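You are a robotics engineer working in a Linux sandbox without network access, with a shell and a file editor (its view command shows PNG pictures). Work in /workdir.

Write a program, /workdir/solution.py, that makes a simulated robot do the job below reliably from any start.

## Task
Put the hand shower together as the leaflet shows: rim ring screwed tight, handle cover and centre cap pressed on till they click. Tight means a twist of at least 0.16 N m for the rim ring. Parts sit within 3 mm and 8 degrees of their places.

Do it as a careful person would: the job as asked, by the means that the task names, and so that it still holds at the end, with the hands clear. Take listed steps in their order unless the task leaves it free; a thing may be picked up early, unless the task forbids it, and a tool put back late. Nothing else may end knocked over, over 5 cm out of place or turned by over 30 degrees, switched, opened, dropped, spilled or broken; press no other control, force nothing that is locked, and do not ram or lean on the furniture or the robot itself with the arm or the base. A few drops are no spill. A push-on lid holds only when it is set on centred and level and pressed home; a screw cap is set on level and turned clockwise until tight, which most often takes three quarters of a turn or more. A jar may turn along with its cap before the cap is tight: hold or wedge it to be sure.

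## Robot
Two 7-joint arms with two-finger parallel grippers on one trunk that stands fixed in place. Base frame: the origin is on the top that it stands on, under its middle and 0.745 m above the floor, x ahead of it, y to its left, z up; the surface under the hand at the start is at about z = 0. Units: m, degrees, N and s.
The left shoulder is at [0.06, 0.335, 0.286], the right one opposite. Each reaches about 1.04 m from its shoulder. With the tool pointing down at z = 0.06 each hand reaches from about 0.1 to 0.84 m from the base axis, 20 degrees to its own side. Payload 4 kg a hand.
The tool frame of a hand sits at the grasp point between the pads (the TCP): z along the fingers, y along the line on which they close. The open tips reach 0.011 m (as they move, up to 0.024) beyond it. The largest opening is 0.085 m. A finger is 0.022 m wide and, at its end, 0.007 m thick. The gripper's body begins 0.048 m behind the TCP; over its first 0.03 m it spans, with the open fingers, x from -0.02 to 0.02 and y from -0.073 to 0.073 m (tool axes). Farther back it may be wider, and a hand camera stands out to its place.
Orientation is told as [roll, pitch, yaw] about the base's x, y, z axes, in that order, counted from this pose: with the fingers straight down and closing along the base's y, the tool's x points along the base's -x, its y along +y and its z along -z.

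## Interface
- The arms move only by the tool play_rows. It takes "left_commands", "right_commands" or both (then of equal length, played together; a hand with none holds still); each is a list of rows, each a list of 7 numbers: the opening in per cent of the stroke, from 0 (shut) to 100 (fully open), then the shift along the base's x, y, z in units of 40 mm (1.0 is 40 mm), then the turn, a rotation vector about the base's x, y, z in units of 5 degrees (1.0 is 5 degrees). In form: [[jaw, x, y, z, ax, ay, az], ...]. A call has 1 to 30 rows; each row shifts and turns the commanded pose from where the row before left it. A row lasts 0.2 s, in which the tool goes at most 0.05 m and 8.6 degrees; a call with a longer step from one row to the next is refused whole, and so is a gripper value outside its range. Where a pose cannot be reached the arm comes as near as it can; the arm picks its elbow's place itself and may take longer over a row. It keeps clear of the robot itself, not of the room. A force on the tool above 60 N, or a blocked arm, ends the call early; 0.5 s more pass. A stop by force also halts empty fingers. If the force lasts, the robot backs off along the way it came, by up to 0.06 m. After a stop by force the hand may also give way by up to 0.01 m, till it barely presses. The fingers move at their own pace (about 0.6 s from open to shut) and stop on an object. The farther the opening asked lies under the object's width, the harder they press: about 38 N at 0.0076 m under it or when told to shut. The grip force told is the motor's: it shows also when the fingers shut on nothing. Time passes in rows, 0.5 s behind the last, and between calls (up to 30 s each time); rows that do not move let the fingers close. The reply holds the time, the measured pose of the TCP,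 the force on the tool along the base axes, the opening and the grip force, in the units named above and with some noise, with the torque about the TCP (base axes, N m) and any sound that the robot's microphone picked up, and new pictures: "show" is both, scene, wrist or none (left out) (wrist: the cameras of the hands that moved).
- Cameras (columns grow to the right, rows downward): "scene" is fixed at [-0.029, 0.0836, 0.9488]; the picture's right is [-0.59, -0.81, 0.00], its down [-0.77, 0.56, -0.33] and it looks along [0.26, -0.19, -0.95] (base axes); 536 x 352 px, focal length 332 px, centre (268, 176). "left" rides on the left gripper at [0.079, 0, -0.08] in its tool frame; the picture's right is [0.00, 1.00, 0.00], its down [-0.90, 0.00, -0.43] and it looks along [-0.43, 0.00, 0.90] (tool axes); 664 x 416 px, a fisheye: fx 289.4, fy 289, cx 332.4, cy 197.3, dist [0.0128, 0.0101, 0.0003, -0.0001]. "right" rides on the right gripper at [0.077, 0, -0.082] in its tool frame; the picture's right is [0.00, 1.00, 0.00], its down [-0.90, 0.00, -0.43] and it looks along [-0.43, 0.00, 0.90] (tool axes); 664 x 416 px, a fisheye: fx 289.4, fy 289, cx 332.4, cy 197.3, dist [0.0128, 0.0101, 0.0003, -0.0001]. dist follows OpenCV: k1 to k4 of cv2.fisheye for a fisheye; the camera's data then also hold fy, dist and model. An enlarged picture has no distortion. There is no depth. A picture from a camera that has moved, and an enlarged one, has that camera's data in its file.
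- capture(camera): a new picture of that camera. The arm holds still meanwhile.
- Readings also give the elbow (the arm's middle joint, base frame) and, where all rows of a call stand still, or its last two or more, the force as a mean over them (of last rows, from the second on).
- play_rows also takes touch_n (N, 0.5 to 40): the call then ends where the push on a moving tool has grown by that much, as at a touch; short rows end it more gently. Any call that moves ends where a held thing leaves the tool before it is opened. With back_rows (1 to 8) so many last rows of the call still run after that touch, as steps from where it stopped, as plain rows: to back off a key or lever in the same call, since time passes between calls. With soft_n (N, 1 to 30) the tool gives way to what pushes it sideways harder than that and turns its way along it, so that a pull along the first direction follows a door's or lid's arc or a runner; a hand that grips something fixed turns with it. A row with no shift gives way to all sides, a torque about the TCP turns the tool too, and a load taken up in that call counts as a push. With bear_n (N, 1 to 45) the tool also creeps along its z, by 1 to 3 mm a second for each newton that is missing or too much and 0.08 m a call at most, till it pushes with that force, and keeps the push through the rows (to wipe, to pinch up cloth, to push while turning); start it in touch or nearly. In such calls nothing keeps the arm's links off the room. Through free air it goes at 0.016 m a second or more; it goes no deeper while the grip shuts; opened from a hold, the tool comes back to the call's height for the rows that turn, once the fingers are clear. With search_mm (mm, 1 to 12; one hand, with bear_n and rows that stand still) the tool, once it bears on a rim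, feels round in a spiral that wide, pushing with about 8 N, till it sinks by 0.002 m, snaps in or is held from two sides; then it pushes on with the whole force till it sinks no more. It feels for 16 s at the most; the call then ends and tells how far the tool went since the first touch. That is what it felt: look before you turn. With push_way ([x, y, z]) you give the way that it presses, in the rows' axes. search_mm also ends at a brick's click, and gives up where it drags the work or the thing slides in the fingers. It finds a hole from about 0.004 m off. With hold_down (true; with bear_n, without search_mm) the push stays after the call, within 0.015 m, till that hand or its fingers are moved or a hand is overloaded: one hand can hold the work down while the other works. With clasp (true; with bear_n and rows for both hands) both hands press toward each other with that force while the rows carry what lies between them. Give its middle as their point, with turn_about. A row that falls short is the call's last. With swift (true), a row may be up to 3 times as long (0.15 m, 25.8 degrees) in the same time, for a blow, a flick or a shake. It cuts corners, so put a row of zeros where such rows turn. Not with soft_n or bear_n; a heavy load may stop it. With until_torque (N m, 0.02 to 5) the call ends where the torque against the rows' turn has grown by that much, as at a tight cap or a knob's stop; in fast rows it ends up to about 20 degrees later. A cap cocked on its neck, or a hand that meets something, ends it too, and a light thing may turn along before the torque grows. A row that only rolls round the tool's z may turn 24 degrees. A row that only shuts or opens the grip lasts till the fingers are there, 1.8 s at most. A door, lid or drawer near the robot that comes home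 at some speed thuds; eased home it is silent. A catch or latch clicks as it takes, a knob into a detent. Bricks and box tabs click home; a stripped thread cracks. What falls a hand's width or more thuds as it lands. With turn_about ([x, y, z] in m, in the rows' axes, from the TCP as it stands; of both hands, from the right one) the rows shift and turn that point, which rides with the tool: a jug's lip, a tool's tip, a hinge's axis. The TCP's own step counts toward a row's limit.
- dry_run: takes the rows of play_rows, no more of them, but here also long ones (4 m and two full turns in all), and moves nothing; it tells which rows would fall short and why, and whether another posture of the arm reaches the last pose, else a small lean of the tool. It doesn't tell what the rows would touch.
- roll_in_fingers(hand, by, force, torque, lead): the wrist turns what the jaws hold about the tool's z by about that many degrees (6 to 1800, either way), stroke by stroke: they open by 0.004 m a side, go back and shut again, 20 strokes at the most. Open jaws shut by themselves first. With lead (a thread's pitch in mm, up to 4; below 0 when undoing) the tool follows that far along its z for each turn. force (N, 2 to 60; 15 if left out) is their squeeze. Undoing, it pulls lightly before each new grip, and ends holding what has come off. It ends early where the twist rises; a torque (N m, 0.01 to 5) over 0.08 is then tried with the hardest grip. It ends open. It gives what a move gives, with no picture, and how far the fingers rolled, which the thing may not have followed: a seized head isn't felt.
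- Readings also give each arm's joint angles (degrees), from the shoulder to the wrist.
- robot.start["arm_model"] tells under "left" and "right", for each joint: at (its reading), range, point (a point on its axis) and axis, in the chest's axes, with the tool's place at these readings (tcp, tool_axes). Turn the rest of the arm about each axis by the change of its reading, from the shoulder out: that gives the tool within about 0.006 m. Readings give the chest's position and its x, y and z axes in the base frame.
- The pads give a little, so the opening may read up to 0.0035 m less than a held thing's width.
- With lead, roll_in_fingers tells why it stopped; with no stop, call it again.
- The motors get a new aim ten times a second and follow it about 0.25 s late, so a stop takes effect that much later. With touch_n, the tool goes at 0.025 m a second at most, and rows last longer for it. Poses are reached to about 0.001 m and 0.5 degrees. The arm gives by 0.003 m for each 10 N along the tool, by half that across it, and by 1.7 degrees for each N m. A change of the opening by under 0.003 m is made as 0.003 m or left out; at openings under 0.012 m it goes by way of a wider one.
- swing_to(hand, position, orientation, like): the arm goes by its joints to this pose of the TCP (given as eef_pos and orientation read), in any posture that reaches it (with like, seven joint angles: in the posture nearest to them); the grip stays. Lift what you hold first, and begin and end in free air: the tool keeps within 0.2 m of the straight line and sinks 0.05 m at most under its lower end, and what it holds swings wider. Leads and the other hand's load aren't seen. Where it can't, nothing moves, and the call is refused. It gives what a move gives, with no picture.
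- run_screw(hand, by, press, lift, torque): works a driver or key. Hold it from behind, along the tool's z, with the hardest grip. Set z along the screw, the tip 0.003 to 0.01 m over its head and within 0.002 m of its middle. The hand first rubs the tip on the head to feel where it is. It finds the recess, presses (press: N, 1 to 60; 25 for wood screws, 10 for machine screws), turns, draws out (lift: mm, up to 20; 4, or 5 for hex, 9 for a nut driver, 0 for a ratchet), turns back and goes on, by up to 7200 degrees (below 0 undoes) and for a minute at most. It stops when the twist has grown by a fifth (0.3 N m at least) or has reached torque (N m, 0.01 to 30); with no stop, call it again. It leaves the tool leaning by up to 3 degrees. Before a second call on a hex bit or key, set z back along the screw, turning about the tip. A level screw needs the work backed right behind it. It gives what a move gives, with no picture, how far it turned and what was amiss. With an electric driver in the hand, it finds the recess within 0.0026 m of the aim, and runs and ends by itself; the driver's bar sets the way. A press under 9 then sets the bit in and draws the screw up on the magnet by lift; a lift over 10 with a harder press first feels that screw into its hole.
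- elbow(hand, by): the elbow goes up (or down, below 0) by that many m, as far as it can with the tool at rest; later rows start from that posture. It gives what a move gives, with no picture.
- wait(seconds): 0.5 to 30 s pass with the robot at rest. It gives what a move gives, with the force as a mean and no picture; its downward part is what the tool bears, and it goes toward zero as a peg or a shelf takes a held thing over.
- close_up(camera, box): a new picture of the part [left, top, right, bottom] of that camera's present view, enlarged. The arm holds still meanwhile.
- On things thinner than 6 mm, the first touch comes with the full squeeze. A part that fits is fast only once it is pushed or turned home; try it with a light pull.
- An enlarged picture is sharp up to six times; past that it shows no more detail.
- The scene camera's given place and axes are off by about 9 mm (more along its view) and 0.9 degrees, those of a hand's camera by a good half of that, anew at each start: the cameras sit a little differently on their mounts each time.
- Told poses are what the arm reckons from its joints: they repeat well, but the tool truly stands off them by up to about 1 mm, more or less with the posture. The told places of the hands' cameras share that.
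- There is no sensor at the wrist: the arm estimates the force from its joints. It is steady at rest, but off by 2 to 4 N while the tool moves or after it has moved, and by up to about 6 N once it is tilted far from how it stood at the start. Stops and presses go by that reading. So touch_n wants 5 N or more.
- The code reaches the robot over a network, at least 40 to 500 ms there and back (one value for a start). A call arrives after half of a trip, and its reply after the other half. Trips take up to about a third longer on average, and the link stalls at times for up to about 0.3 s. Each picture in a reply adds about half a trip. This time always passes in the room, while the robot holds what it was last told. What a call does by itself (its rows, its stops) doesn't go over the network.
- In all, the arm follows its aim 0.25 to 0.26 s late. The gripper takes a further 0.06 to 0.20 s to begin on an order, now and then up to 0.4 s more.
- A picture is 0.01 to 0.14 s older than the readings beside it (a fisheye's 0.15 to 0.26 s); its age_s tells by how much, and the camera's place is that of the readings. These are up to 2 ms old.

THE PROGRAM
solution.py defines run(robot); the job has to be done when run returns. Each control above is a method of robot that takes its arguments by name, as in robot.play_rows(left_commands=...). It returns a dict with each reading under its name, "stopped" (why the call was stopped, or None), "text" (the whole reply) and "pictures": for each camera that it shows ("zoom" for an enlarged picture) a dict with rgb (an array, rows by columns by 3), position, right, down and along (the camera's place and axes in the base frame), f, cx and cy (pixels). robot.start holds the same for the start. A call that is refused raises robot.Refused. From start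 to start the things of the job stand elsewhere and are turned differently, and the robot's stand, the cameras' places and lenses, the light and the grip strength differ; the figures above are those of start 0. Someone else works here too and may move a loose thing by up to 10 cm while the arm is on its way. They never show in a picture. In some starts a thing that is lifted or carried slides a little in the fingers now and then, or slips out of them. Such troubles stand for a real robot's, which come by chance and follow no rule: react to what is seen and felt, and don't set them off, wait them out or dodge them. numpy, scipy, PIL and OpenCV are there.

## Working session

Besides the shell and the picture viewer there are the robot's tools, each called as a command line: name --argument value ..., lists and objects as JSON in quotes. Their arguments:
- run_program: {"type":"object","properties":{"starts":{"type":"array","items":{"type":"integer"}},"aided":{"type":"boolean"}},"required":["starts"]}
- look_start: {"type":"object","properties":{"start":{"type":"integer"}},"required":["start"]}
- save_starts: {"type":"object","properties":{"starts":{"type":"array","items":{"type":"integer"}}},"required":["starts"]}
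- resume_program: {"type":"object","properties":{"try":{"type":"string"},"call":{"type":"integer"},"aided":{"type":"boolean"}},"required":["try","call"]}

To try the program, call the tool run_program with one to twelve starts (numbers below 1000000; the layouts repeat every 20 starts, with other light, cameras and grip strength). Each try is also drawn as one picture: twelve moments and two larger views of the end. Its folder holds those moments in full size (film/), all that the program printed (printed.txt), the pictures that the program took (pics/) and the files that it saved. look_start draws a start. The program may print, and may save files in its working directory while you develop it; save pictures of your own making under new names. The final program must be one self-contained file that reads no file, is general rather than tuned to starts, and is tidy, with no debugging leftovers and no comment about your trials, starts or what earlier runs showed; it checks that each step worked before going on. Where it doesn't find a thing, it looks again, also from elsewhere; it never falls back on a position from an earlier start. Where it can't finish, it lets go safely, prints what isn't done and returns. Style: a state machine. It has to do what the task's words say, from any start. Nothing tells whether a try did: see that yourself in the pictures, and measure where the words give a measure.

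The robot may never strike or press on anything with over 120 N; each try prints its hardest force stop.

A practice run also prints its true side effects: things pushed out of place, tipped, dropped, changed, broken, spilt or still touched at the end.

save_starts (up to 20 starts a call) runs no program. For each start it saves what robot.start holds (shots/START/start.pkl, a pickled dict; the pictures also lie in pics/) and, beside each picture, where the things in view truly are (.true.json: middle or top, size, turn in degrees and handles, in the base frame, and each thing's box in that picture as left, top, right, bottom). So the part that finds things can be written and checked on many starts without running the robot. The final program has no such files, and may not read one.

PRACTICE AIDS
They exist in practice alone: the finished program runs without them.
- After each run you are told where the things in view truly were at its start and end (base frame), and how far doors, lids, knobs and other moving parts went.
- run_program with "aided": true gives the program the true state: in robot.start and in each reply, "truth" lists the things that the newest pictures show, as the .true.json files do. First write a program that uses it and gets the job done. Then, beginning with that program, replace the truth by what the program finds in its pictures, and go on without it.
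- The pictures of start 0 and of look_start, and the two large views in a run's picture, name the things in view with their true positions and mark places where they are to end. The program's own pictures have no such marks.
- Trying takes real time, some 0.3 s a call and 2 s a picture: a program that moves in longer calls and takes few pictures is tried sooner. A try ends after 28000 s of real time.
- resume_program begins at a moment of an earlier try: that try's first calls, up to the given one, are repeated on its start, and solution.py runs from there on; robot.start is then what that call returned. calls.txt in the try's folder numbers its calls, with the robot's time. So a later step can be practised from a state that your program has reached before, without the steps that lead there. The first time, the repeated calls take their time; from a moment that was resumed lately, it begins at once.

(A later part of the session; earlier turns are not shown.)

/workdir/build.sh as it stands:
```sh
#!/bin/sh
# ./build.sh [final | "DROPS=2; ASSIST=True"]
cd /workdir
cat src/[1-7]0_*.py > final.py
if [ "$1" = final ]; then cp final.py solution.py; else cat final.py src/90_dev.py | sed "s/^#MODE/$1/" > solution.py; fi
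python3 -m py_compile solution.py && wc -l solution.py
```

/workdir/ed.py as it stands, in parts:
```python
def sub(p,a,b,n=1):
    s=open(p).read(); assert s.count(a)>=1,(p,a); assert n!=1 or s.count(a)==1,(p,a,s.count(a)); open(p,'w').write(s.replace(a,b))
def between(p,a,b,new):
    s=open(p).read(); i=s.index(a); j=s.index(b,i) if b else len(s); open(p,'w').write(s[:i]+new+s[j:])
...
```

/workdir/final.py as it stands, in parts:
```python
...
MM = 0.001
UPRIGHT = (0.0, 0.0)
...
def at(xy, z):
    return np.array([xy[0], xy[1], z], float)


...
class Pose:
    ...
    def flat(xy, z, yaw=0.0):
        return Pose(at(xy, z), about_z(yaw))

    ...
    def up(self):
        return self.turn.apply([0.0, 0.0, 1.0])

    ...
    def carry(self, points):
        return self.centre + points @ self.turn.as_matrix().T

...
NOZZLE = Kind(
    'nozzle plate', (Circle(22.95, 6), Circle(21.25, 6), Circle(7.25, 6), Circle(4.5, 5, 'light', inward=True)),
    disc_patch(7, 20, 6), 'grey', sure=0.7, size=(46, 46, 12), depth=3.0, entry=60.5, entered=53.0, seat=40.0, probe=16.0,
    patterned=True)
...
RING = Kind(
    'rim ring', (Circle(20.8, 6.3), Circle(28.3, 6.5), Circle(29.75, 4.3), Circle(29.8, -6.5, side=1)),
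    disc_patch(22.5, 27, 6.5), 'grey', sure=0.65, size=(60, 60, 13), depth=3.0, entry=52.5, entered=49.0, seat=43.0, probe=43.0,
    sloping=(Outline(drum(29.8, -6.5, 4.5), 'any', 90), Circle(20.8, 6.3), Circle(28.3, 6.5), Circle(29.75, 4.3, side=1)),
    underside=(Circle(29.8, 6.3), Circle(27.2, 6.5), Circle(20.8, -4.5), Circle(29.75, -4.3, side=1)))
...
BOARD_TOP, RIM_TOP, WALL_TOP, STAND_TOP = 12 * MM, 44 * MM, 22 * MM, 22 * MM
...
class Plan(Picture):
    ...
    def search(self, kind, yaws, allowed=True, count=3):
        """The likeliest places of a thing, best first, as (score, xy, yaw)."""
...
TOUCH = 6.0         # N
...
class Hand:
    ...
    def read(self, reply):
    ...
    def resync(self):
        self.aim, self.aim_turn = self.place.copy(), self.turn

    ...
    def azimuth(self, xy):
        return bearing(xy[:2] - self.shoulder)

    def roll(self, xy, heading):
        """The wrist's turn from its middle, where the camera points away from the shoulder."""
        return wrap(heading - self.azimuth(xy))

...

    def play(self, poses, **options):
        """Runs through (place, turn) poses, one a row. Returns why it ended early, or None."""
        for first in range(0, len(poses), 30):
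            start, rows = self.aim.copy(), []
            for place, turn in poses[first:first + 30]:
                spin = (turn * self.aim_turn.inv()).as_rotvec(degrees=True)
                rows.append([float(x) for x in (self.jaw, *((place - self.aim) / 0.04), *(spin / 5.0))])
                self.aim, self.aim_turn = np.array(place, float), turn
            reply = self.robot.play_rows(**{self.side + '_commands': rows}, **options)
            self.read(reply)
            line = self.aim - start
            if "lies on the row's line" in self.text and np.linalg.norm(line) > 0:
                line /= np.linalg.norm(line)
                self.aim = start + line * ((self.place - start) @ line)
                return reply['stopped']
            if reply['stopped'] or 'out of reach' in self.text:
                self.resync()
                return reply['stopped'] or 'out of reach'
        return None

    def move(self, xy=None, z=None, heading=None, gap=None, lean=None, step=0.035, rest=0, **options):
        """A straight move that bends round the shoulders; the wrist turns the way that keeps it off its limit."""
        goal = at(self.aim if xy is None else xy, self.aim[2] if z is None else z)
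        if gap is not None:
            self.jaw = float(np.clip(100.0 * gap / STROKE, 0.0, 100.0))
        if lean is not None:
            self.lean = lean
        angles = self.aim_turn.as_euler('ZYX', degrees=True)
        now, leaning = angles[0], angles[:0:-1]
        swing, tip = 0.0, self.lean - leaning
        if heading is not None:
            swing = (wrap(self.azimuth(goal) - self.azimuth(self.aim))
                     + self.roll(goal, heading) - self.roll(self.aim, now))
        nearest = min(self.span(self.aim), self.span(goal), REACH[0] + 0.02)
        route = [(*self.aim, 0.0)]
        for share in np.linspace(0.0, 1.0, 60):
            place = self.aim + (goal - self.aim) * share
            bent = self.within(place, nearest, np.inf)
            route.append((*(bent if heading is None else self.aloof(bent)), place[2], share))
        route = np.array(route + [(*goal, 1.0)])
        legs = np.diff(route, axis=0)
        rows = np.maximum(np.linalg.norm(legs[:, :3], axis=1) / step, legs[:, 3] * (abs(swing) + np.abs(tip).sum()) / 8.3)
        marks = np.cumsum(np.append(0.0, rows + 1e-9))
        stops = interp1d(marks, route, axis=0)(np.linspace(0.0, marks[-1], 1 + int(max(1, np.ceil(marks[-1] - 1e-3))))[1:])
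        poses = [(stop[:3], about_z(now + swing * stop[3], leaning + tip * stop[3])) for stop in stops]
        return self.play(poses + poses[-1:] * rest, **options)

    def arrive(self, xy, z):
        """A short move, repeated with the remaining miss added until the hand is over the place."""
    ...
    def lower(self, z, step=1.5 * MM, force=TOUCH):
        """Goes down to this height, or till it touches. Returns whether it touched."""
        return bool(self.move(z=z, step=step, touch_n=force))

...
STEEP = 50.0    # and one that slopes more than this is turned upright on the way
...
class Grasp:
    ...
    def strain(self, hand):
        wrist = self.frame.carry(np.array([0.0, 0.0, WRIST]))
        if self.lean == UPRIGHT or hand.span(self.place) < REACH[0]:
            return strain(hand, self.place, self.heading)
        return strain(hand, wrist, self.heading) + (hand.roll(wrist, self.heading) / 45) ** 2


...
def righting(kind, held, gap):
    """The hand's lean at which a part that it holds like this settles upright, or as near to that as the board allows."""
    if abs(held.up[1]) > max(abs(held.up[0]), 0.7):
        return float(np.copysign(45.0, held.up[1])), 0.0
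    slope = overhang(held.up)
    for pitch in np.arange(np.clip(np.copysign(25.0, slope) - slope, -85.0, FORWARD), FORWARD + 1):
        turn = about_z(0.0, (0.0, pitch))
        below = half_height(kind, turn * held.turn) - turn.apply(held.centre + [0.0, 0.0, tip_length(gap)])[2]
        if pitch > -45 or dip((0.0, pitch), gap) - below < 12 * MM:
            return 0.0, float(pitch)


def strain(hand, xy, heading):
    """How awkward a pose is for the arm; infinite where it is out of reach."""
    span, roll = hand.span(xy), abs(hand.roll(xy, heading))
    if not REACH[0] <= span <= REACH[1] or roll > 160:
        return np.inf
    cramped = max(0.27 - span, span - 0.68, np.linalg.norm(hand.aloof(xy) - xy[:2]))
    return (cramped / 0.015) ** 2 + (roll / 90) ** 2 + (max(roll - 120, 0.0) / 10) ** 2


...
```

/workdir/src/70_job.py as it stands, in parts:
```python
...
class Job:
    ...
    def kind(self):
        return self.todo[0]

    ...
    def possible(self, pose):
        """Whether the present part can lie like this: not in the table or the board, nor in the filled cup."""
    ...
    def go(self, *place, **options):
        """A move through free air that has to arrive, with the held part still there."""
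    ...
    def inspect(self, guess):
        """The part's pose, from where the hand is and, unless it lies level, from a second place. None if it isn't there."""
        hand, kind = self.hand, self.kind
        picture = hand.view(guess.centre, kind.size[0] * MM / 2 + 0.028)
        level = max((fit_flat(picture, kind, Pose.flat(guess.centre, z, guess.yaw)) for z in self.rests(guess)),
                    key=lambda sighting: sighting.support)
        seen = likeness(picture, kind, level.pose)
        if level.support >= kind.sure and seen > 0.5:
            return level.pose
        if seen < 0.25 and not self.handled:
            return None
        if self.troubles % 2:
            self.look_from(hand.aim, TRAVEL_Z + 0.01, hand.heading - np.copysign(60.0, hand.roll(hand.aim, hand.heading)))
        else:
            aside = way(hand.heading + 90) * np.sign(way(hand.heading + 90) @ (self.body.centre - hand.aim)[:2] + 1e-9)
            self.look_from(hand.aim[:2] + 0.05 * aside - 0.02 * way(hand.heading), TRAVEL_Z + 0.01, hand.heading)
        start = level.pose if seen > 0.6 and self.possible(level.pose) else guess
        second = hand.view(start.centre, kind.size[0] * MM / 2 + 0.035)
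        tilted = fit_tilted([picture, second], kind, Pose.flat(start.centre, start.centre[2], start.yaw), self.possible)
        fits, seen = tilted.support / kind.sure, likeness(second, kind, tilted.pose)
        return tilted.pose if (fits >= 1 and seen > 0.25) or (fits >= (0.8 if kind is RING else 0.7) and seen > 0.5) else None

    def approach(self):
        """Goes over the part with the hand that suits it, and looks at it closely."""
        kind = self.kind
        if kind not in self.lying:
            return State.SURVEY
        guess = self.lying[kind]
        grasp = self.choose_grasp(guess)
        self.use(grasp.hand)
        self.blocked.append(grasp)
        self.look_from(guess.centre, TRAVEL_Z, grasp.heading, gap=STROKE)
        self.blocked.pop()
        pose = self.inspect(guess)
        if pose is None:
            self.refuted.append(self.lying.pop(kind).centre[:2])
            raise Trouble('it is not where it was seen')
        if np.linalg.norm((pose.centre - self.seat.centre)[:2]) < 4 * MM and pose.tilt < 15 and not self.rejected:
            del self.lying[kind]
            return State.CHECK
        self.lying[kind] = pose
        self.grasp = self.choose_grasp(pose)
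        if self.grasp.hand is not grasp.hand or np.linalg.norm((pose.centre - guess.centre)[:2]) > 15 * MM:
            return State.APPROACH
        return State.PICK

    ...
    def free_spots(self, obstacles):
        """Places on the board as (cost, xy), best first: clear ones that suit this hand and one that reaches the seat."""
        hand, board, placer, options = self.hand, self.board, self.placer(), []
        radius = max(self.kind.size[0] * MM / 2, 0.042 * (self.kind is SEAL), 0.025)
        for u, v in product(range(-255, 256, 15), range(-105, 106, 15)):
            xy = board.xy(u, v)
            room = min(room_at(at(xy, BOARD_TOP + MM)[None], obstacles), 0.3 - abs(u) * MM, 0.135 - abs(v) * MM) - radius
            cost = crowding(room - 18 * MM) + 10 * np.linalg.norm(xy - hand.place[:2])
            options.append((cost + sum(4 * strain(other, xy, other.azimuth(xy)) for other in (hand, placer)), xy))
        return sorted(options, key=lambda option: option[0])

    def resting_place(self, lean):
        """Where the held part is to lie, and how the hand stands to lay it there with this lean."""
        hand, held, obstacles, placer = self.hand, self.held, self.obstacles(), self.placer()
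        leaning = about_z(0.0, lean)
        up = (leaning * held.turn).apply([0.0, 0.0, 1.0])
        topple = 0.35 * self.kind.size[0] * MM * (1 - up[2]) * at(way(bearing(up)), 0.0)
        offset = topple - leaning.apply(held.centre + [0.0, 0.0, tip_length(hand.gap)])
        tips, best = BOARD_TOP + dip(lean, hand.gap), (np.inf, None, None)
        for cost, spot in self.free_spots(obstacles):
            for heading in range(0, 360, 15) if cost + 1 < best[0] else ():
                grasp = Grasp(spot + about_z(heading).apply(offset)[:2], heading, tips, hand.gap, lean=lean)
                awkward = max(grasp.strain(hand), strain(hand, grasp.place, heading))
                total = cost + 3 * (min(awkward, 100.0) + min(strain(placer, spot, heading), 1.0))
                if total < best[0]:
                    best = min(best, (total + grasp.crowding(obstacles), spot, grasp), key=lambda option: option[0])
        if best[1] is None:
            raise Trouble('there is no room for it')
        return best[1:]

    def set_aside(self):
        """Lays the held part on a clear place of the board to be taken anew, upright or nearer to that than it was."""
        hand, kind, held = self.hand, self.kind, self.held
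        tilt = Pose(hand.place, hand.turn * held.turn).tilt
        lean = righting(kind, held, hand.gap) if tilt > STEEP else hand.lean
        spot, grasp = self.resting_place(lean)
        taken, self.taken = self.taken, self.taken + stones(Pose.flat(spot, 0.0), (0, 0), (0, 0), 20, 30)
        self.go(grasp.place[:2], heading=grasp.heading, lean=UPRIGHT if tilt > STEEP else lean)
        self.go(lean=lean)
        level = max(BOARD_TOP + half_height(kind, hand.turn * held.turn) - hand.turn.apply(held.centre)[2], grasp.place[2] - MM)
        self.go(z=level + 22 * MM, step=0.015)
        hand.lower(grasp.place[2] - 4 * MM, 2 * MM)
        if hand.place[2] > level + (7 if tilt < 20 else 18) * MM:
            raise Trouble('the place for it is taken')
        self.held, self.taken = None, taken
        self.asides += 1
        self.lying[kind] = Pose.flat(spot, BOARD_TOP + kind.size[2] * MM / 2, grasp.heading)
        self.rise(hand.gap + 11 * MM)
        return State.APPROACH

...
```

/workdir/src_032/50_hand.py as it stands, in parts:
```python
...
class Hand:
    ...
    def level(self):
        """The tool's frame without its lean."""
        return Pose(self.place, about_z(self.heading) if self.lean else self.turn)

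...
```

```bash
cd /workdir && cat src/20_picture.py src/30_fit.py; cat ed.py lg.sh lg2.sh
```

```text
# ---------------------------------------------------------------- pictures

BOARD_COLOUR = np.array([0.315, 0.355, 0.330])


def ramp(value, low, high):
    return np.clip((value - low) / (high - low), 0.0, 1.0)


def shade_of(rgb, name):
    """One aspect of a white-balanced picture, as an image with one or more channels."""
    r, g, b = np.moveaxis(rgb, -1, 0)
    total = r + g + b + 12.0
    red, green, blue = (r - g) / total, (g - (r + b) / 2) / total, (b - r) / total
    channels = {
        'any': lambda: [np.log(total), 4 * red, 4 * blue],
        'light': lambda: [np.log(total)],
        'grey': lambda: [ramp(np.abs(green) + np.abs(red) / 2, 0.045, 0.015)],
        'board': lambda: [ramp(green, 0.008, 0.023) * ramp(red, 0.03, 0.01)],
        'orange': lambda: [ramp(red, 0.08, 0.19)],
        'red': lambda: [ramp(red, 0.12, 0.30)],
        'green': lambda: [ramp(green, 0.07, 0.14)],
        'blue': lambda: [ramp(blue - 2 * green, 0.10, 0.26)],
        'sky': lambda: [ramp(blue, 0.025, 0.10) * ramp(green, -0.03, -0.005)],
        'pale sky': lambda: [ramp(blue, 0.021, 0.052) * ramp(green, -0.03, -0.005)],
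    }[name]()
    return np.stack(channels, axis=-1).astype(np.float32)


def blurred(image, sigma):
    return cv2.GaussianBlur(image, (0, 0), sigma).reshape(image.shape)


def sample(image, pixels):
    """The image's channels at these (column, row) places; the border continues outward."""
    rows, columns = pixels[..., 1], pixels[..., 0]
    return np.stack([map_coordinates(image[..., c], [rows, columns], order=1, mode='nearest')
                     for c in range(image.shape[2])], axis=-1)


def edge_field(shade, sigma, signed):
    """Per pixel a vector up to 1 long: down the slope if signed, else at twice the slope's angle."""
    down, right = np.gradient(blurred(shade, sigma) * sigma, axis=(0, 1))
    power = (right ** 2 + down ** 2).sum(axis=2, keepdims=True)
    if signed:
        return -np.concatenate([right, down], axis=2) / np.sqrt(power + 0.06 ** 2)
    parts = [(right ** 2 - down ** 2).sum(axis=2), (2 * right * down).sum(axis=2)]
    return np.stack(parts, axis=-1) / (power + 0.025 ** 2)


class Picture:
    """A picture with its camera. `mount` corrects the told place and axes, `tint` the colours."""

    def __init__(self, data, mount=None, tint=None):
        self.rgb = np.asarray(data['rgb'])
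        self.f, self.fy = data['f'], data.get('fy') or data['f']
        self.cx, self.cy = data['cx'], data['cy']
        self.dist = data['dist'] if data.get('model') == 'fisheye' else None
        self.told_place = np.array(data['position'], float)
        self.told_axes = np.array([data['right'], data['down'], data['along']], float).T
        self.tint = np.ones(3) if tint is None else tint
        self.shades = {}
        self.correct(mount)

    def correct(self, mount):
        mount = np.zeros(6) if mount is None else mount
        self.place = self.told_place + self.told_axes @ mount[:3]
        self.axes = self.told_axes @ Rotation.from_rotvec(mount[3:]).as_matrix()

    def tinted(self, tint):
        other = copy(self)
        other.tint, other.shades = np.array(tint, float), {}
        return other

    def project(self, points):
        x, y, z = np.moveaxis((points - self.place) @ self.axes, -1, 0)
        if self.dist is None:
            scale = 1.0 / np.maximum(z, 1e-6)
        else:
            radius = np.hypot(x, y) + 1e-12
            angle = np.arctan2(radius, z)
            scale = angle * (1 + sum(k * angle ** (2 * i + 2) for i, k in enumerate(self.dist))) / radius
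        return np.stack([self.cx + self.f * x * scale, self.cy + self.fy * y * scale], axis=-1)

    def shows(self, pixels):
        return ((pixels >= 1) & (pixels <= np.array(self.rgb.shape[1::-1]) - 2)).all(axis=-1)

    def scale(self, point):
        """Pixels per metre, across the line of sight, at this point."""
        ends = self.project(np.array([point, point + MM * self.axes[:, 0]]))
        return float(np.linalg.norm(ends[1] - ends[0])) / MM

    def colours(self, points):
        return sample(self.rgb.astype(np.float32), self.project(points)) * self.tint

    def shade(self, name):
        if name not in self.shades:
            self.shades[name] = shade_of(blurred(self.rgb.astype(np.float32), 0.8) * self.tint, name)
        return self.shades[name]


# ---------------------------------------------------------------- fitting shapes to pictures

@dataclass(frozen=True)
class Pose:
    centre: np.ndarray
    turn: Rotation

    @staticmethod
    def flat(xy, z, yaw=0.0):
        return Pose(at(xy, z), about_z(yaw))

    @property
    def yaw(self):
        return bearing(self.turn.apply([1.0, 0.0, 0.0]))

    @property
    def up(self):
        return self.turn.apply([0.0, 0.0, 1.0])

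    @property
    def tilt(self):
        return float(np.degrees(np.arccos(np.clip(self.up[2], -1.0, 1.0))))

    @property
    def slant(self):
        """The tilt of a thing that counts as level either way up."""
        return min(self.tilt, 180.0 - self.tilt)

    def carry(self, points):
        return self.centre + points @ self.turn.as_matrix().T

    def local(self, points):
        return (points - self.centre) @ self.turn.as_matrix()

    def xy(self, u, v):
        return self.carry(np.array([u, v, 0.0]) * MM)[:2]

    def nudged(self, change, frame):
        """Shifted by change[:3] and turned by change[3:] (degrees), both in the axes of `frame`."""
        return Pose(self.centre + frame.apply(change[:3]),
                    Rotation.from_rotvec(frame.apply(change[3:]), degrees=True) * self.turn)


@dataclass(frozen=True)
class Circle:
    """A level circle (mm). With `side` 1 or -1, only the half toward or away from the camera."""
    radius: float
    height: float
    shade: str = 'any'
    side: int = 0
    inward: bool = False

    def trace(self, eye):
        angles = np.linspace(0.0, 2 * np.pi, int(np.clip(4 * self.radius, 32, 90)), endpoint=False)
        out = np.stack([np.cos(angles), np.sin(angles), 0 * angles], axis=1)
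        points = (self.radius * out + [0.0, 0.0, self.height]) * MM
        sight = eye - points
        facing = (out * sight).sum(axis=1) / np.linalg.norm(sight, axis=1)
        keep = self.side * facing >= 0.05 * abs(self.side)
        return points[keep], np.cross([0.0, 0.0, -1.0 if self.inward else 1.0], out[keep])


@dataclass(frozen=True)
class Line:
    """A straight edge (mm); its shade falls toward its right."""
    start: tuple
    end: tuple
    shade: str = 'any'
    count: int = 30

    def trace(self, eye):
        points = np.linspace(self.start, self.end, self.count) * MM
        return points, np.tile((points[-1] - points[0]) / np.linalg.norm(points[-1] - points[0]), (self.count, 1))


@dataclass(frozen=True)
class Outline:
    """The silhouette of the convex body with these corners (mm)."""
    corners: np.ndarray
    shade: str
    count: int = 140

    def trace(self, eye):
        corners = self.corners * MM
        back = eye / np.linalg.norm(eye)
        right = np.cross([0.3, 0.9, 0.1], back)
        right /= np.linalg.norm(right)
        rays = corners - eye
        flat = rays @ np.stack([right, np.cross(back, right)], axis=1) / -(rays @ back)[:, None]
        order = ConvexHull(flat).vertices
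        loop = np.append(order, order[0])
        run = np.append(0.0, np.cumsum(np.linalg.norm(np.diff(flat[loop], axis=0), axis=1)))
        stops = (np.arange(self.count) + 0.5) / self.count * run[-1]
        side = np.searchsorted(run, stops) - 1
        along = np.diff(corners[loop], axis=0)[side]
        share = (stops - run[side]) / np.diff(run)[side]
        return corners[loop][side] + share[:, None] * along, along / np.linalg.norm(along, axis=1, keepdims=True)


def drum(radius, low, high, axis=2):
    """Corners (mm) of a cylinder along the given axis."""
    angles = np.linspace(0.0, 2 * np.pi, 48, endpoint=False)
    ends = [np.stack([radius * np.cos(angles), radius * np.sin(angles), 0 * angles + h], axis=1) for h in (low, high)]
    return np.roll(np.vstack(ends), axis - 2, axis=1)


def traced(picture, edge, pose):
    """An edge's points in the shape's frame, their pixels, and its outward normals in the picture."""
    points, tangents = edge.trace(pose.local(picture.place))
    pixels = picture.project(pose.carry(points))
    step = picture.project(pose.carry(points + 1e-5 * tangents)) - pixels
    normals = np.stack([-step[:, 1], step[:, 0]], axis=1) / (np.linalg.norm(step, axis=1, keepdims=True) + 1e-12)
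    return points, pixels, normals


def keyed(normals, shade):
    """The normals in the form of that shade's edge field."""
    if shade != 'any':
        return normals
    return np.stack([normals[:, 0] ** 2 - normals[:, 1] ** 2, 2 * normals.prod(axis=1)], axis=1)


def ranked(pictures, shape, poses, reach, pitch):
    """Each pose at that place of a level grid (mm) where it lies best on the pictures' edges; the best pose first."""
    ticks = np.arange(-round(reach / pitch), round(reach / pitch) + 1) * pitch * MM
    shifts = np.stack([*np.meshgrid(ticks, ticks), np.zeros((len(ticks), len(ticks)))], axis=-1).reshape(-1, 3)
    score = np.zeros((len(poses), len(shifts)))
    for picture in pictures:
        sigma = float(np.clip(0.7 * pitch * MM * picture.scale(poses[0].centre), 1.0, 20.0))
        fields = {name: edge_field(picture.shade(name), sigma, name != 'any') for name in {e.shade for e in shape}}
        limit = np.array(picture.rgb.shape[1::-1]) - 1
        for (index, pose), edge in product(enumerate(poses), shape):
            points, _, normals = traced(picture, edge, pose)
            pixels = picture.project(pose.carry(points[::2])[None] + shifts[:, None])
            column, row = np.moveaxis(np.clip(np.rint(pixels), 0, limit).astype(int), -1, 0)
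            agreement = (fields[edge.shade][row, column] * keyed(normals[::2], edge.shade)).sum(axis=2)
            score[index] += (agreement * picture.shows(pixels)).sum(axis=1)
    return [Pose(poses[index].centre + shifts[score[index].argmax()], poses[index].turn) for index in np.argsort(-score.max(axis=1))]


def sweep(pictures, shape, poses, reach, pitch):
    return ranked(pictures, shape, poses, reach, pitch)[0]


@dataclass
class Match:
    """Points of a shape, and the edges of one picture that were found across from them."""
    picture: Picture
    points: np.ndarray
    normals: np.ndarray
    targets: np.ndarray
    weights: np.ndarray
    scale: float

    def misses(self, pose):
        pixels = self.picture.project(pose.carry(self.points))
        return ((pixels - self.targets) * self.normals).sum(axis=1) / self.scale


def match(picture, shape, pose, reach):
    scale = float(np.clip(picture.scale(pose.centre), 0.1 / MM, 30 / MM))
    sigma = max(0.8, 0.15 * MM * scale)
    steps = np.arange(-np.ceil(2 * reach * scale) - 2, np.ceil(2 * reach * scale) + 3) / 2
    smooth = {name: blurred(picture.shade(name), sigma) for name in {e.shade for e in shape}}
    found = []
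    for edge in shape:
        points, pixels, normals = traced(picture, edge, pose)
        profile = sample(smooth[edge.shade], pixels[:, None] + steps[None, :, None] * normals[:, None])
        slope = np.gradient(profile, axis=1) * 2 * np.hypot(sigma, 1.5)
        strength = np.linalg.norm(slope, axis=2) if edge.shade == 'any' else np.maximum(-slope[..., 0], 0.0)
        peaked = (strength[:, 1:-1] >= strength[:, :-2]) & (strength[:, 1:-1] > strength[:, 2:])
        merit = peaked * np.sqrt(strength[:, 1:-1]) * np.exp(-0.5 * (steps[1:-1] / (0.8 * reach * scale)) ** 2)
        index, rows = merit.argmax(axis=1) + 1, np.arange(len(points))
        before, peak, after = (strength[rows, index + k] for k in (-1, 0, 1))
        offset = steps[index] + np.clip(0.25 * (after - before) / (2 * peak - before - after + 1e-9), -0.5, 0.5)
        weights = ramp(peak, 0.012, 0.05) * (merit.max(axis=1) > 0) * picture.shows(pixels)
        found.append((points, normals, pixels + offset[:, None] * normals, weights))
    return Match(picture, *(np.concatenate(column) for column in zip(*found)), scale)


@dataclass
class Sighting:
    pose: Pose
    support: float
    matches: list


def settle(pictures, shape, start, spread, reaches=(1.2, 0.7, 0.5), frame=Rotation.identity()):
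    """Fits the pose to the edges. `spread` (mm and degrees) is how far each of its six parts may give."""
    spread = np.array(spread, float) * [MM, MM, MM, 1.0, 1.0, 1.0]
    free = spread > 0
    give = np.zeros(free.sum())

    def posed(values):
        change = np.zeros(6)
        change[free] = values * spread[free]
        return start.nudged(change, frame)

    for reach in reaches:
        matches = [match(picture, shape, posed(give), reach * MM) for picture in pictures]

        def misfit(values):
            pose = posed(values)
            return np.concatenate([m.misses(pose) * m.weights / (0.3 * reach * MM) for m in matches] + [values])

        give = least_squares(misfit, give, loss='cauchy', max_nfev=15).x
    pose = posed(give)
    close = [m.weights * (np.abs(m.misses(pose)) < max(0.35 * MM, 0.8 / m.scale)) for m in matches]
    return Sighting(pose, float(np.concatenate(close).mean()), matches)


def along_sight(picture, pose, distances):
    """The pose moved nearer and farther (mm) along the camera's line of sight."""
    sight = (pose.centre - picture.place) / np.linalg.norm(pose.centre - picture.place)
    return [Pose(pose.centre + sight * distance * MM, pose.turn) for distance in distances]


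def bundle(pictures, shape, pose):
    """The camera's mount and the shape's level place that agree best with all pictures."""
    matches = []
    for picture in pictures:
        rough = sweep([picture], shape, along_sight(picture, pose, range(-15, 16, 3)), 20, 0.8)
        rough = sweep([picture], shape, along_sight(picture, rough, range(-3, 4)), 1.2, 0.2)
        matches += settle([picture], shape, rough, (2, 2, 2, 0, 0, 0), (0.5, 0.4)).matches

    def misfit(values):
        for picture in pictures:
            picture.correct(values[:6])
        placed = Pose(pose.centre + at(values[6:], 0.0), pose.turn)
        return np.concatenate([m.misses(placed) * m.weights / MM for m in matches]
                              + [values[:3] / (4 * MM), values[3:6] / np.radians(0.5)])

    values = least_squares(misfit, np.zeros(8), loss='soft_l1', x_scale=MM).x
    misfit(values)
    return values[:6], settle(pictures, shape, Pose(pose.centre + at(values[6:], 0.0), pose.turn), (1, 1, 0, 0, 0, 0), (0.5,))
def sub(p,a,b,n=1):
    s=open(p).read(); assert s.count(a)>=1,(p,a); assert n!=1 or s.count(a)==1,(p,a,s.count(a)); open(p,'w').write(s.replace(a,b))
def between(p,a,b,new):
    s=open(p).read(); i=s.index(a); j=s.index(b,i) if b else len(s); open(p,'w').write(s[:i]+new+s[j:])
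C,I,F,T,H,P,J,D=['/workdir/src/'+n+'.py' for n in '10_core 20_picture 30_fit 40_things 50_hand 60_plan 70_job 90_dev'.split()]
#!/bin/sh
# lg.sh run_start pattern [width]
grep -vE "^\[[0-9]+ [0-9]+s\] +(fit|lower|play_rows|swing_to|roll_in)" runs/$1/log.txt | sed -E 's/\.0([],])/\1/g; s/, /,/g; s/bead cartridge/CART/; s/handle cover/COVER/; s/swirl wheel/WHEEL/; s/spreader plate/SPR/; s/nozzle plate/NOZ/; s/rim seal/SEAL/; s/rim ring/RING/; s/centre cap/CAP/' | grep -E "$2" | cut -c1-${3:-190}
#!/bin/sh
# very condensed log
./lg.sh $1 "${2:-.}" 400 | grep -vE "recover|confirm|calibrate|find_board|survey |approach .*SURVEY|\] (approach|pick|set_aside|insert|check|press|tighten).*!!" | sed -E 's/^\[([0-9]+) [0-9]+s\] +/\1 /; s/\| ([lr]) \[[^]]*\] hd (-?[0-9]+) gap/\1 hd\2 g/; s/ yaw -?[0-9.]+//g; s/ -> / >/; s/INSPECT //; s/views /v/; s/ tilt / t/g; s/approach/app/; s/TROUBLE/!!/' | cut -c1-${3:-130}
```

```bash
cd /workdir && ls runs | tail -20; grep -n "" runs/037_start60/log.txt | grep -vE " fit " | sed -n 14,50p | cut -c1-420; sed -n 38,56p runs/037_start60/calls.txt | cut -c1-200
```

```text
033_start50
033_start52
033_start53
033_start56
035_start52
036_start45
036_start60
036_start63
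036_start65
036_start66
036_start69
036_start70
036_start71
036_start72
036_start73
036_start74
036_start76
037_start60
037_start63
037_start71
21:[40 96s] PHASE
22:[42 100s] survey handle cover -> APPROACH | l [210.6, -59.0, 300.8] hd -0 gap 85.2 {'handle': [218.0, -275.0], 'swirl ': [140.0, 153.0], 'spread': [314.0, -66.0], 'nozzle': [145.0, 94.0], 'rim ri': [151.0, 9.0], 'centre': [176.0, -233.0], 'bead c': [160.0, -166.0], 'rim se': [215.0, 167.0]} TRUE [216.0, -276.0, 19.0] tilt 180 yaw 150.0
23:[42 100s]   SURVEY d010 handle cover ok got [218.0, -275.0] yaw -30 true [216.0, -276.0, 19.0] tilt 180 yaw 150.0
24:[44 108s]   INSPECT d011 handle cover ok views 1 got [216.1, -275.7, 19.0] 180 true [216.0, -276.0, 19.0] 180 body [251.0, -24.0]
27:[44 108s] approach handle cover -> PICK | l [222.1, -273.4, 105.3] hd -30 gap 85.2 grasp left hd 151 tips 17.6 cost 15.7 TRUE [216.0, -276.0, 19.0] tilt 180 yaw 150.0
28:[45 112s] pick handle cover -> !! the move ended early (out of reach) | l [215.5, -257.9, 106.1] hd -126 gap 35.2  TRUE [216.0, -276.0, 19.0] tilt 180 yaw 150.0
29:[45 112s] TROUBLE handle cover the move ended early (out of reach)
30:[47 114s] recover handle cover -> !! the move ended early (out of reach) | l [215.5, -257.7, 105.9] hd -126 gap 45.2  TRUE [216.0, -276.0, 19.0] tilt 180 yaw 150.0
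31:[47 114s] TROUBLE handle cover the move ended early (out of reach)
32:[49 116s] recover handle cover -> !! the move ended early (out of reach) | l [215.5, -257.7, 105.9] hd -126 gap 55.3  TRUE [216.0, -276.0, 19.0] tilt 180 yaw 150.0
33:[49 116s] TROUBLE handle cover the move ended early (out of reach)
34:[51 118s] recover handle cover -> !! the move ended early (out of reach) | l [215.6, -257.7, 105.9] hd -126 gap 65.3  TRUE [216.0, -276.0, 19.0] tilt 180 yaw 150.0
35:[51 118s] TROUBLE handle cover the move ended early (out of reach)
36:[52 119s] recover handle cover -> !! the move ended early (out of reach) | l [215.5, -257.7, 105.9] hd -126 gap 65.3  TRUE [216.0, -276.0, 19.0] tilt 180 yaw 150.0
37:[52 119s] TROUBLE handle cover the move ended early (out of reach)
38:[53 120s] recover handle cover -> !! the move ended early (out of reach) | l [215.5, -257.7, 105.9] hd -126 gap 65.3  TRUE [216.0, -276.0, 19.0] tilt 180 yaw 150.0
39:[53 120s] TROUBLE handle cover the move ended early (out of reach)
40:[55 122s] approach swirl wheel -> !! it found no way there; nothing moved | l [215.6, -257.7, 105.9] hd -126 gap 65.3 grasp left hd 151 tips 17.6 cost 15.7 TRUE [133.0, 158.0, 15.0] tilt 33 yaw -165.0
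41:[55 122s] TROUBLE swirl wheel it found no way there; nothing moved
42:[56 123s] recover swirl wheel -> !! the move ended early (out of reach) | l [215.5, -257.7, 105.9] hd -126 gap 65.3  TRUE [133.0, 158.0, 15.0] tilt 33 yaw -165.0
43:[56 123s] TROUBLE swirl wheel the move ended early (out of reach)
44:[57 123s] recover swirl wheel -> !! the move ended early (out of reach) | l [215.6, -257.7, 105.9] hd -126 gap 65.3  TRUE [133.0, 158.0, 15.0] tilt 33 yaw -165.0
45:[57 123s] TROUBLE swirl wheel the move ended early (out of reach)
46:[58 124s] recover swirl wheel -> !! the move ended early (out of reach) | l [215.5, -257.7, 105.9] hd -126 gap 65.3  TRUE [133.0, 158.0, 15.0] tilt 33 yaw -165.0
47:[58 124s] TROUBLE swirl wheel the move ended early (out of reach)
48:[59 125s] recover swirl wheel -> !! the move ended early (out of reach) | l [215.6, -257.6, 105.9] hd -126 gap 65.3  TRUE [133.0, 158.0, 15.0] tilt 33 yaw -165.0
49:[59 125s] TROUBLE swirl wheel the move ended early (out of reach)
50:[60 126s] recover swirl wheel -> !! the move ended early (out of reach) | l [215.5, -257.7, 105.9] hd -126 gap 65.3  TRUE [133.0, 158.0, 15.0] tilt 33 yaw -165.0
51:[60 126s] TROUBLE swirl wheel the move ended early (out of reach)
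53:[63 129s] approach spreader plate -> PICK | l [313.1, -66.0, 105.3] hd -70 gap 85.2 grasp left hd 300 tips 17.4 cost 0.0 TRUE [313.0, -67.0, 16.0] tilt 0 yaw -22.0
54:[70 139s]       lower from [314.7, -71.6, 51.1] to 37.3: touch=False at [315.1, -71.6, 37.1] tips 16.9
55:[73 143s] pick spreader plate -> SET_ASIDE | l [314.6, -71.6, 105.4] hd -60 gap 46.0 held [4.7, 0.0, -21.3] tilt 155.1 yaw 62.7 TRUE [312.0, -67.0, 84.0] tilt 0 yaw -22.0
56:[77 153s]     play_rows {'touch_n': 6.0} -> stopped in row 13 (left hand): the force on the tool changed by as much as was asked; the commanded pose now lies on the row's line, as far along as the tool got
57:[77 153s]       lower from [333.9, -171.3, 65.4] to 40.9: touch=True at [333.9, -171.3, 44.3] tips 22.3 part z 23.0
58:[80 159s] set_aside spreader plate -> APPROACH | l [333.9, -171.3, 105.2] hd -90 gap 56.8  TRUE [328.0, -222.0, 21.0] tilt 14 yaw -70.0
59:[84 163s]   INSPECT d014 spreader plate ok views 2 got None None true [328.0, -222.0, 21.0] 14 body [197.0, 88.0]
63:[84 163s] approach spreader plate -> !! it is not where it was seen | l [279.6, -178.3, 114.5] hd -70 gap 85.2 grasp left hd 300 tips 17.4 cost 0.0 TRUE [328.0, -222.0, 21.0] tilt 14 yaw -70.0
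38 94.5 s close_up
39 96.2 s play_rows
40 96.3 s close_up
41 99.7 s play_rows
42 99.8 s capture
43 108.3 s play_rows
44 108.4 s close_up
45 112.3 s play_rows
46 113.6 s play_rows
47 114.3 s play_rows
48 115.7 s play_rows
49 116.4 s play_rows
50 117.7 s play_rows
51 118.5 s play_rows
52 119.3 s play_rows
53 120.1 s play_rows
54 120.9 s play_rows
55 121.7 s play_rows
56 122.6 s play_rows
```

```bash
cd /workdir && cp solution.py flip037.py && cat src/[1-7]0_*.py > solution.py && cat >> solution.py <<'EOF'
def run(robot):
    def show(tag,r):
        print('==',tag); print('\n'.join(l for l in r['text'].split('\n') if not l.startswith(('right','chest','truth')))[:1400])
    show('start',robot.start)
    show('still',robot.play_rows(left_commands=[[40,0,0,0,0,0,0]]*2))
    show('up',robot.play_rows(left_commands=[[40,0,0,0.25,0,0,0]]*2))
    show('in',robot.play_rows(left_commands=[[40,-0.2,0.7,0,0,0,0]]*2))
    show('in',robot.play_rows(left_commands=[[40,-0.2,0.7,0,0,0,0]]*2))
    show('in',robot.play_rows(left_commands=[[40,-0.2,0.7,0,0,0,0]]*2))
EOF
```

```text
(no output)
```

resume_program --try "037_start60" --call 45

```text
start 60: the program ran to its end; ended at 117 s after 5 calls; force stops 0; side effects: none; picture: runs/038_start60/film.png
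truly, at the start (base frame, m): bead cartridge middle [0.158, -0.166, 0.02], turned 94.0 degrees; swirl wheel middle [0.133, 0.158, 0.015], turned -165.0 degrees; spreader plate middle [0.313, -0.067, 0.016], turned -22.0 degrees; nozzle plate middle [0.146, 0.093, 0.018], turned 9.0 degrees; rim seal middle [0.215, 0.165, 0.022], turned -90.0 degrees; handle cover middle [0.26, -0.25, 0.019], turned 142.0 degrees; rim ring middle [0.151, 0.008, 0.019], turned -88.0 degrees; centre cap middle [0.174, -0.232, 0.018], turned 179.0 degrees; hand shower leaflet middle [0.506, -0.041, 0.133], turned -90.0 degrees; blue pyjama top middle [0.464, -0.46, 0.039], its own corners (two of the hem, then the upper outer ends) [[0.32, -0.581, 0.002], [0.608, -0.58, 0.002], [0.534, -0.481, 0.047], [0.396, -0.476, 0.047]], the middle of its top edge [0.465, -0.56, 0.047], 43% lying open; folded pyjama top middle [0.464, -0.472, 0.01], turned -91.0 degrees; hand shower board middle [0.26, -0.06, 0.015], turned -90.0 degrees; shower body middle [0.24, -0.092, 0.033], turned -90.0 degrees
truly, at the end (base frame, m): bead cartridge middle [0.158, -0.166, 0.02], turned 94.0 degrees; swirl wheel middle [0.133, 0.158, 0.015], turned -165.0 degrees; spreader plate middle [0.313, -0.067, 0.016], turned -22.0 degrees; nozzle plate middle [0.146, 0.093, 0.018], turned 9.0 degrees; rim seal middle [0.215, 0.165, 0.022], turned -90.0 degrees; handle cover middle [0.216, -0.276, 0.019], turned 150.0 degrees; rim ring middle [0.151, 0.008, 0.019], turned -88.0 degrees; centre cap middle [0.174, -0.232, 0.018], turned 180.0 degrees; shower body middle [0.24, -0.092, 0.033], turned -90.0 degrees; hand shower board middle [0.26, -0.06, 0.015], turned -90.0 degrees; hand shower leaflet middle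 [0.506, -0.041, 0.133], turned -90.0 degrees; blue pyjama top middle [0.464, -0.46, 0.039], its own corners (two of the hem, then the upper outer ends) [[0.32, -0.581, 0.002], [0.608, -0.58, 0.002], [0.534, -0.481, 0.047], [0.396, -0.476, 0.047]], the middle of its top edge [0.465, -0.56, 0.047], 43% lying open; folded pyjama top middle [0.464, -0.472, 0.01], turned -91.0 degrees
-0.3, 0.6, -0.4]
left_wrist_torque: [0.23, 0.0, -0.03]
left_finger_gap: 0.0352
left_finger_force: 0.2
left_joint angles: [62.1, 69.5, -60.8, 49.2, 60.6, 95.6, 21.8]
left_elbow: [0.251, -0.0119, 0.4389]
left hand out of reach, approached as far as the arm can: row 14 (row 14: the arm would meet the other arm; short by 0.001 m and 4.0 degrees)
left joints allow a turn about the tool's z of: [0.0, -210.0]
== still
clock: 113.3
left_eef_pos: [0.2153, -0.2576, 0.1058]
left_orientation: [-0.2, -13.4, 54.5]
left_contact_force: [-0.6, 0.9, -0.5]
left_mean force: [-0.58, 0.87, -0.44]
left_wrist_torque: [0.28, -0.12, -0.04]
left_finger_gap: 0.0352
left_finger_force: 0.0
left_joint angles: [62.1, 69.5, -60.8, 49.2, 60.6, 95.7, 21.7]
left_elbow: [0.251, -0.013, 0.438]
left joints allow a turn about the tool's z of: [0.0, -210.0]
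== up
clock: 114.0
left_eef_pos: [0.2153, -0.2578, 0.1068]
left_orientation: [-0.2, -13.4, 54.5]
left_contact_force: [-0.4, 1.0, -0.6]
left_wrist_torque: [-0.09, -0.08, -0.01]
left_finger_gap: 0.0352
left_finger_force: 0.1
left_joint angles: [62.1, 69.4, -60.8, 49.1, 60.5, 95.7, 21.7]
left_elbow: [0.251, -0.0121, 0.439]
left hand out of reach, approached as far as the arm can: row 1 (row 1: the arm would meet the other arm; short by 0.009 m and 0.0 degrees)
left joints allow a turn about the tool's z of: [0.0, -210.0]
== in
clock: 115.2
left_eef_pos: [0.1992, -0.2013, 0.1077]
left_orientation: [-0.3, -13.3, 54.5]
left_contact_force: [0.4, 0.0, -0.5]
left_wrist_torque: [-0.04, 0.04, -0.07]
left_finger_gap: 0.0352
left_finger_force: 0.0
left_joint angles: [55.8, 64.2, -62.0, 67.5, 57.8, 90.0, 12.5]
left_elbow: [0.279, 0.0239, 0.4739]
left joints allow a turn about the tool's z of: [170.0, -240.0]
== in
clock: 116.2
left_eef_pos: [0.183, -0.1458, 0.1075]
left_orientation: [-0.5, -13.3, 54.5]
left_contact_force: [-0.3, 0.2, -0.6]
left_wrist_torque: [0.11, 0.09, -0.15]
left_finger_gap: 0.0352
left_finger_force: 0.0
left_joint angles: [50.8, 60.3, -64.4, 82.3, 56.9, 85.5, 4.7]
left_elbow: [0.296, 0.055, 0.5001]
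left joints allow a turn about the tool's z of: [180.0, -240.0]
== in
clock: 117.2
left_eef_pos: [0.1667, -0.0896, 0.1077]
left_orientation: [-0.4, -13.3, 54.5]
left_contact_force: [0.4, 0.2, -0.4]
left_wrist_torque: [0.09, 0.12, -0.11]
left_finger_gap: 0.0352
left_finger_force: 0.1
left_joint angles: [46.5, 56.7, -66.9, 95.0, 55.9, 81.3, -2.2]
left_elbow: [0.3062, 0.084, 0.522]
left joints allow a turn about the tool's z of: [190.0, -240.0]
```

```bash
cd /workdir && python3 - <<'EOF'
from ed import *
between(H,"    def play(self, poses, **options):","    def move(self, xy=None",'''    def play(self, poses, **options):
        """Runs through (place, turn) poses, one a row. Returns why it ended early, or None.

        From a pose that is out of reach it backs off a little the way it came.
        """
        trail = [(self.aim.copy(), self.aim_turn)] + poses
        for first in range(0, len(poses), 30):
            start, rows = self.aim.copy(), []
            for place, turn in poses[first:first + 30]:
                spin = (turn * self.aim_turn.inv()).as_rotvec(degrees=True)
                rows.append([float(x) for x in (self.jaw, *((place - self.aim) / 0.04), *(spin / 5.0))])
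                self.aim, self.aim_turn = np.array(place, float), turn
            reply = self.robot.play_rows(**{self.side + '_commands': rows}, **options)
            self.read(reply)
            line, short = self.aim - start, re.search(r'out of reach.*?row (\\d+)', self.text)
            if "lies on the row's line" in self.text and np.linalg.norm(line) > 0:
                line /= np.linalg.norm(line)
                self.aim = start + line * ((self.place - start) @ line)
                return reply['stopped']
            if reply['stopped'] or short:
                self.resync()
                if not reply['stopped']:
                    self.play(trail[:first + int(short.group(1))][::-1][:min(3, len(poses) - 1)])
                return reply['stopped'] or 'out of reach'
        return None

''')
sub(J,'''        self.blocked.append(grasp)
        self.go(place[:2], hand.aim[2], grasp.heading, gap=grasp.opening, lean=grasp.lean)
        hand.arrive(place[:2], place[2] + opened + max(16 * MM, 32 * MM - grasp.tips))
        if hand.lower(place[2] - 3 * MM * pinch, 2 * MM) and hand.place[2] > place[2]:
''','''        force = TOUCH + 2 * min(len(self.blocked), 3)
        self.blocked.append(grasp)
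        if grasp.lean != UPRIGHT:
            self.go(heading=grasp.heading, gap=grasp.opening)
        self.go(place[:2], hand.aim[2], grasp.heading, gap=grasp.opening, lean=grasp.lean)
        hand.arrive(place[:2], place[2] + opened + max(16 * MM, 32 * MM - grasp.tips))
        if hand.lower(place[2] - 3 * MM * pinch, 2 * MM, force) and hand.place[2] > place[2]:
''')
sub(P,'''    """The hand's lean at which a part that it holds like this settles upright, or as near to that as the board allows."""''',
'''    """The hand's lean at which a part that it holds like this settles upright.

    Where the board leaves no room for that, a thick disc is stood on its edge, to be turned on from there.
    """''')
sub(P,'''            return 0.0, float(pitch)
''','''            return 0.0, float(90.0 - slope if kind in (NOZZLE, RING) and 66 < slope + pitch < 90 else pitch)
''')
sub(P,'''        return strain(hand, wrist, self.heading) + (hand.roll(wrist, self.heading) / 45) ** 2
''','''        return strain(hand, wrist, self.heading, 0.64) + (hand.roll(wrist, self.heading) / 45) ** 2
''')
sub(P,'''def strain(hand, xy, heading):''','''def strain(hand, xy, heading, easy=0.68):''')
sub(P,'''span - 0.68, np''','''span - easy, np''')
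sub(J,'''sum(4 * strain(other, xy, other.azimuth(xy)) for''','''sum(strain(other, xy, other.azimuth(xy), 0.65) for''')
sub(J,'''(1 - up[2]) * at(''','''(1 - up[2]) * (up[2] > 0.05) * at(''')
sub(J,'''        self.lying[kind] = Pose.flat(spot, BOARD_TOP + kind.size[2] * MM / 2, grasp.heading)
''','''        left = Pose(hand.tool.carry(held.centre), hand.turn * held.turn)
        self.lying[kind] = left if left.slant > 86 else Pose.flat(spot, BOARD_TOP + kind.size[2] * MM / 2, grasp.heading)
''')
sub(J,'''if seen > 0.6 and self.possible(level.pose) else guess''','''if seen > 0.6 and self.possible(level.pose) and guess.slant < STEEP else guess''')
EOF
./build.sh final; grep -h "out of reach" runs/*/log.txt runs/*/printed.txt 2>/dev/null | grep -v "ended early\|lies out" | cut -c1-250 | sort | uniq -c | sort -rn | head -8
```

```text
1663 solution.py
      1 t=64.0 p=[0.272, -0.0127, 0.0984] o=[0.1, 0.0, -6.0] F=[-0.4, 0.7, 2.1] T=[0.01, -0.06, -0.14] gap=0.0607 ff=0.0 ["right hand out of reach, approached as far as the arm can: row 1 (row 1: the arm would meet the robot's body; "]
      1 right hand out of reach, approached as far as the arm can: row 4 (row 4: joint 4 at its end (1 is at the shoulder); short by 0.006 m and 3.0 degrees)
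      1 left hand out of reach, approached as far as the arm can: row 14 (row 14: the arm would meet the other arm; short by 0.001 m and 4.0 degrees)
      1 left hand out of reach, approached as far as the arm can: row 1 (row 1: the arm would meet the other arm; short by 0.009 m and 0.0 degrees)
      1 handle cover out of reach
      1 SHORT t=66.9 p=[0.2722, -0.0128, 0.0984] o=[0.1, -0.1, -6.0] F=[-0.2, 0.7, 2.0] T=[0.02, -0.03, -0.13] gap=0.0 ff=32.7 ["right hand out of reach, approached as far as the arm can: row 1 (row 1: the arm would meet the robot's body; "] [105.9, 64.6, 93
      1 SHORT t=64.0 p=[0.272, -0.0127, 0.0984] o=[0.1, 0.0, -6.0] F=[-0.4, 0.7, 2.1] T=[0.01, -0.06, -0.14] gap=0.0607 ff=0.0 ["right hand out of reach, approached as far as the arm can: row 1 (row 1: the arm would meet the robot's body; "] [105.9, 64.6, 93
      1 SHORT t=63.2 p=[0.2736, -0.0146, 0.1003] o=[0.1, -0.2, -6.1] F=[0.0, 1.8, 1.4] T=[-0.11, -0.15, 0.07] gap=0.0607 ff=0.0 ["right hand out of reach, approached as far as the arm can: row 2 (row 2: the arm would meet the robot's body; "] [105.8, 63.9, 9
```

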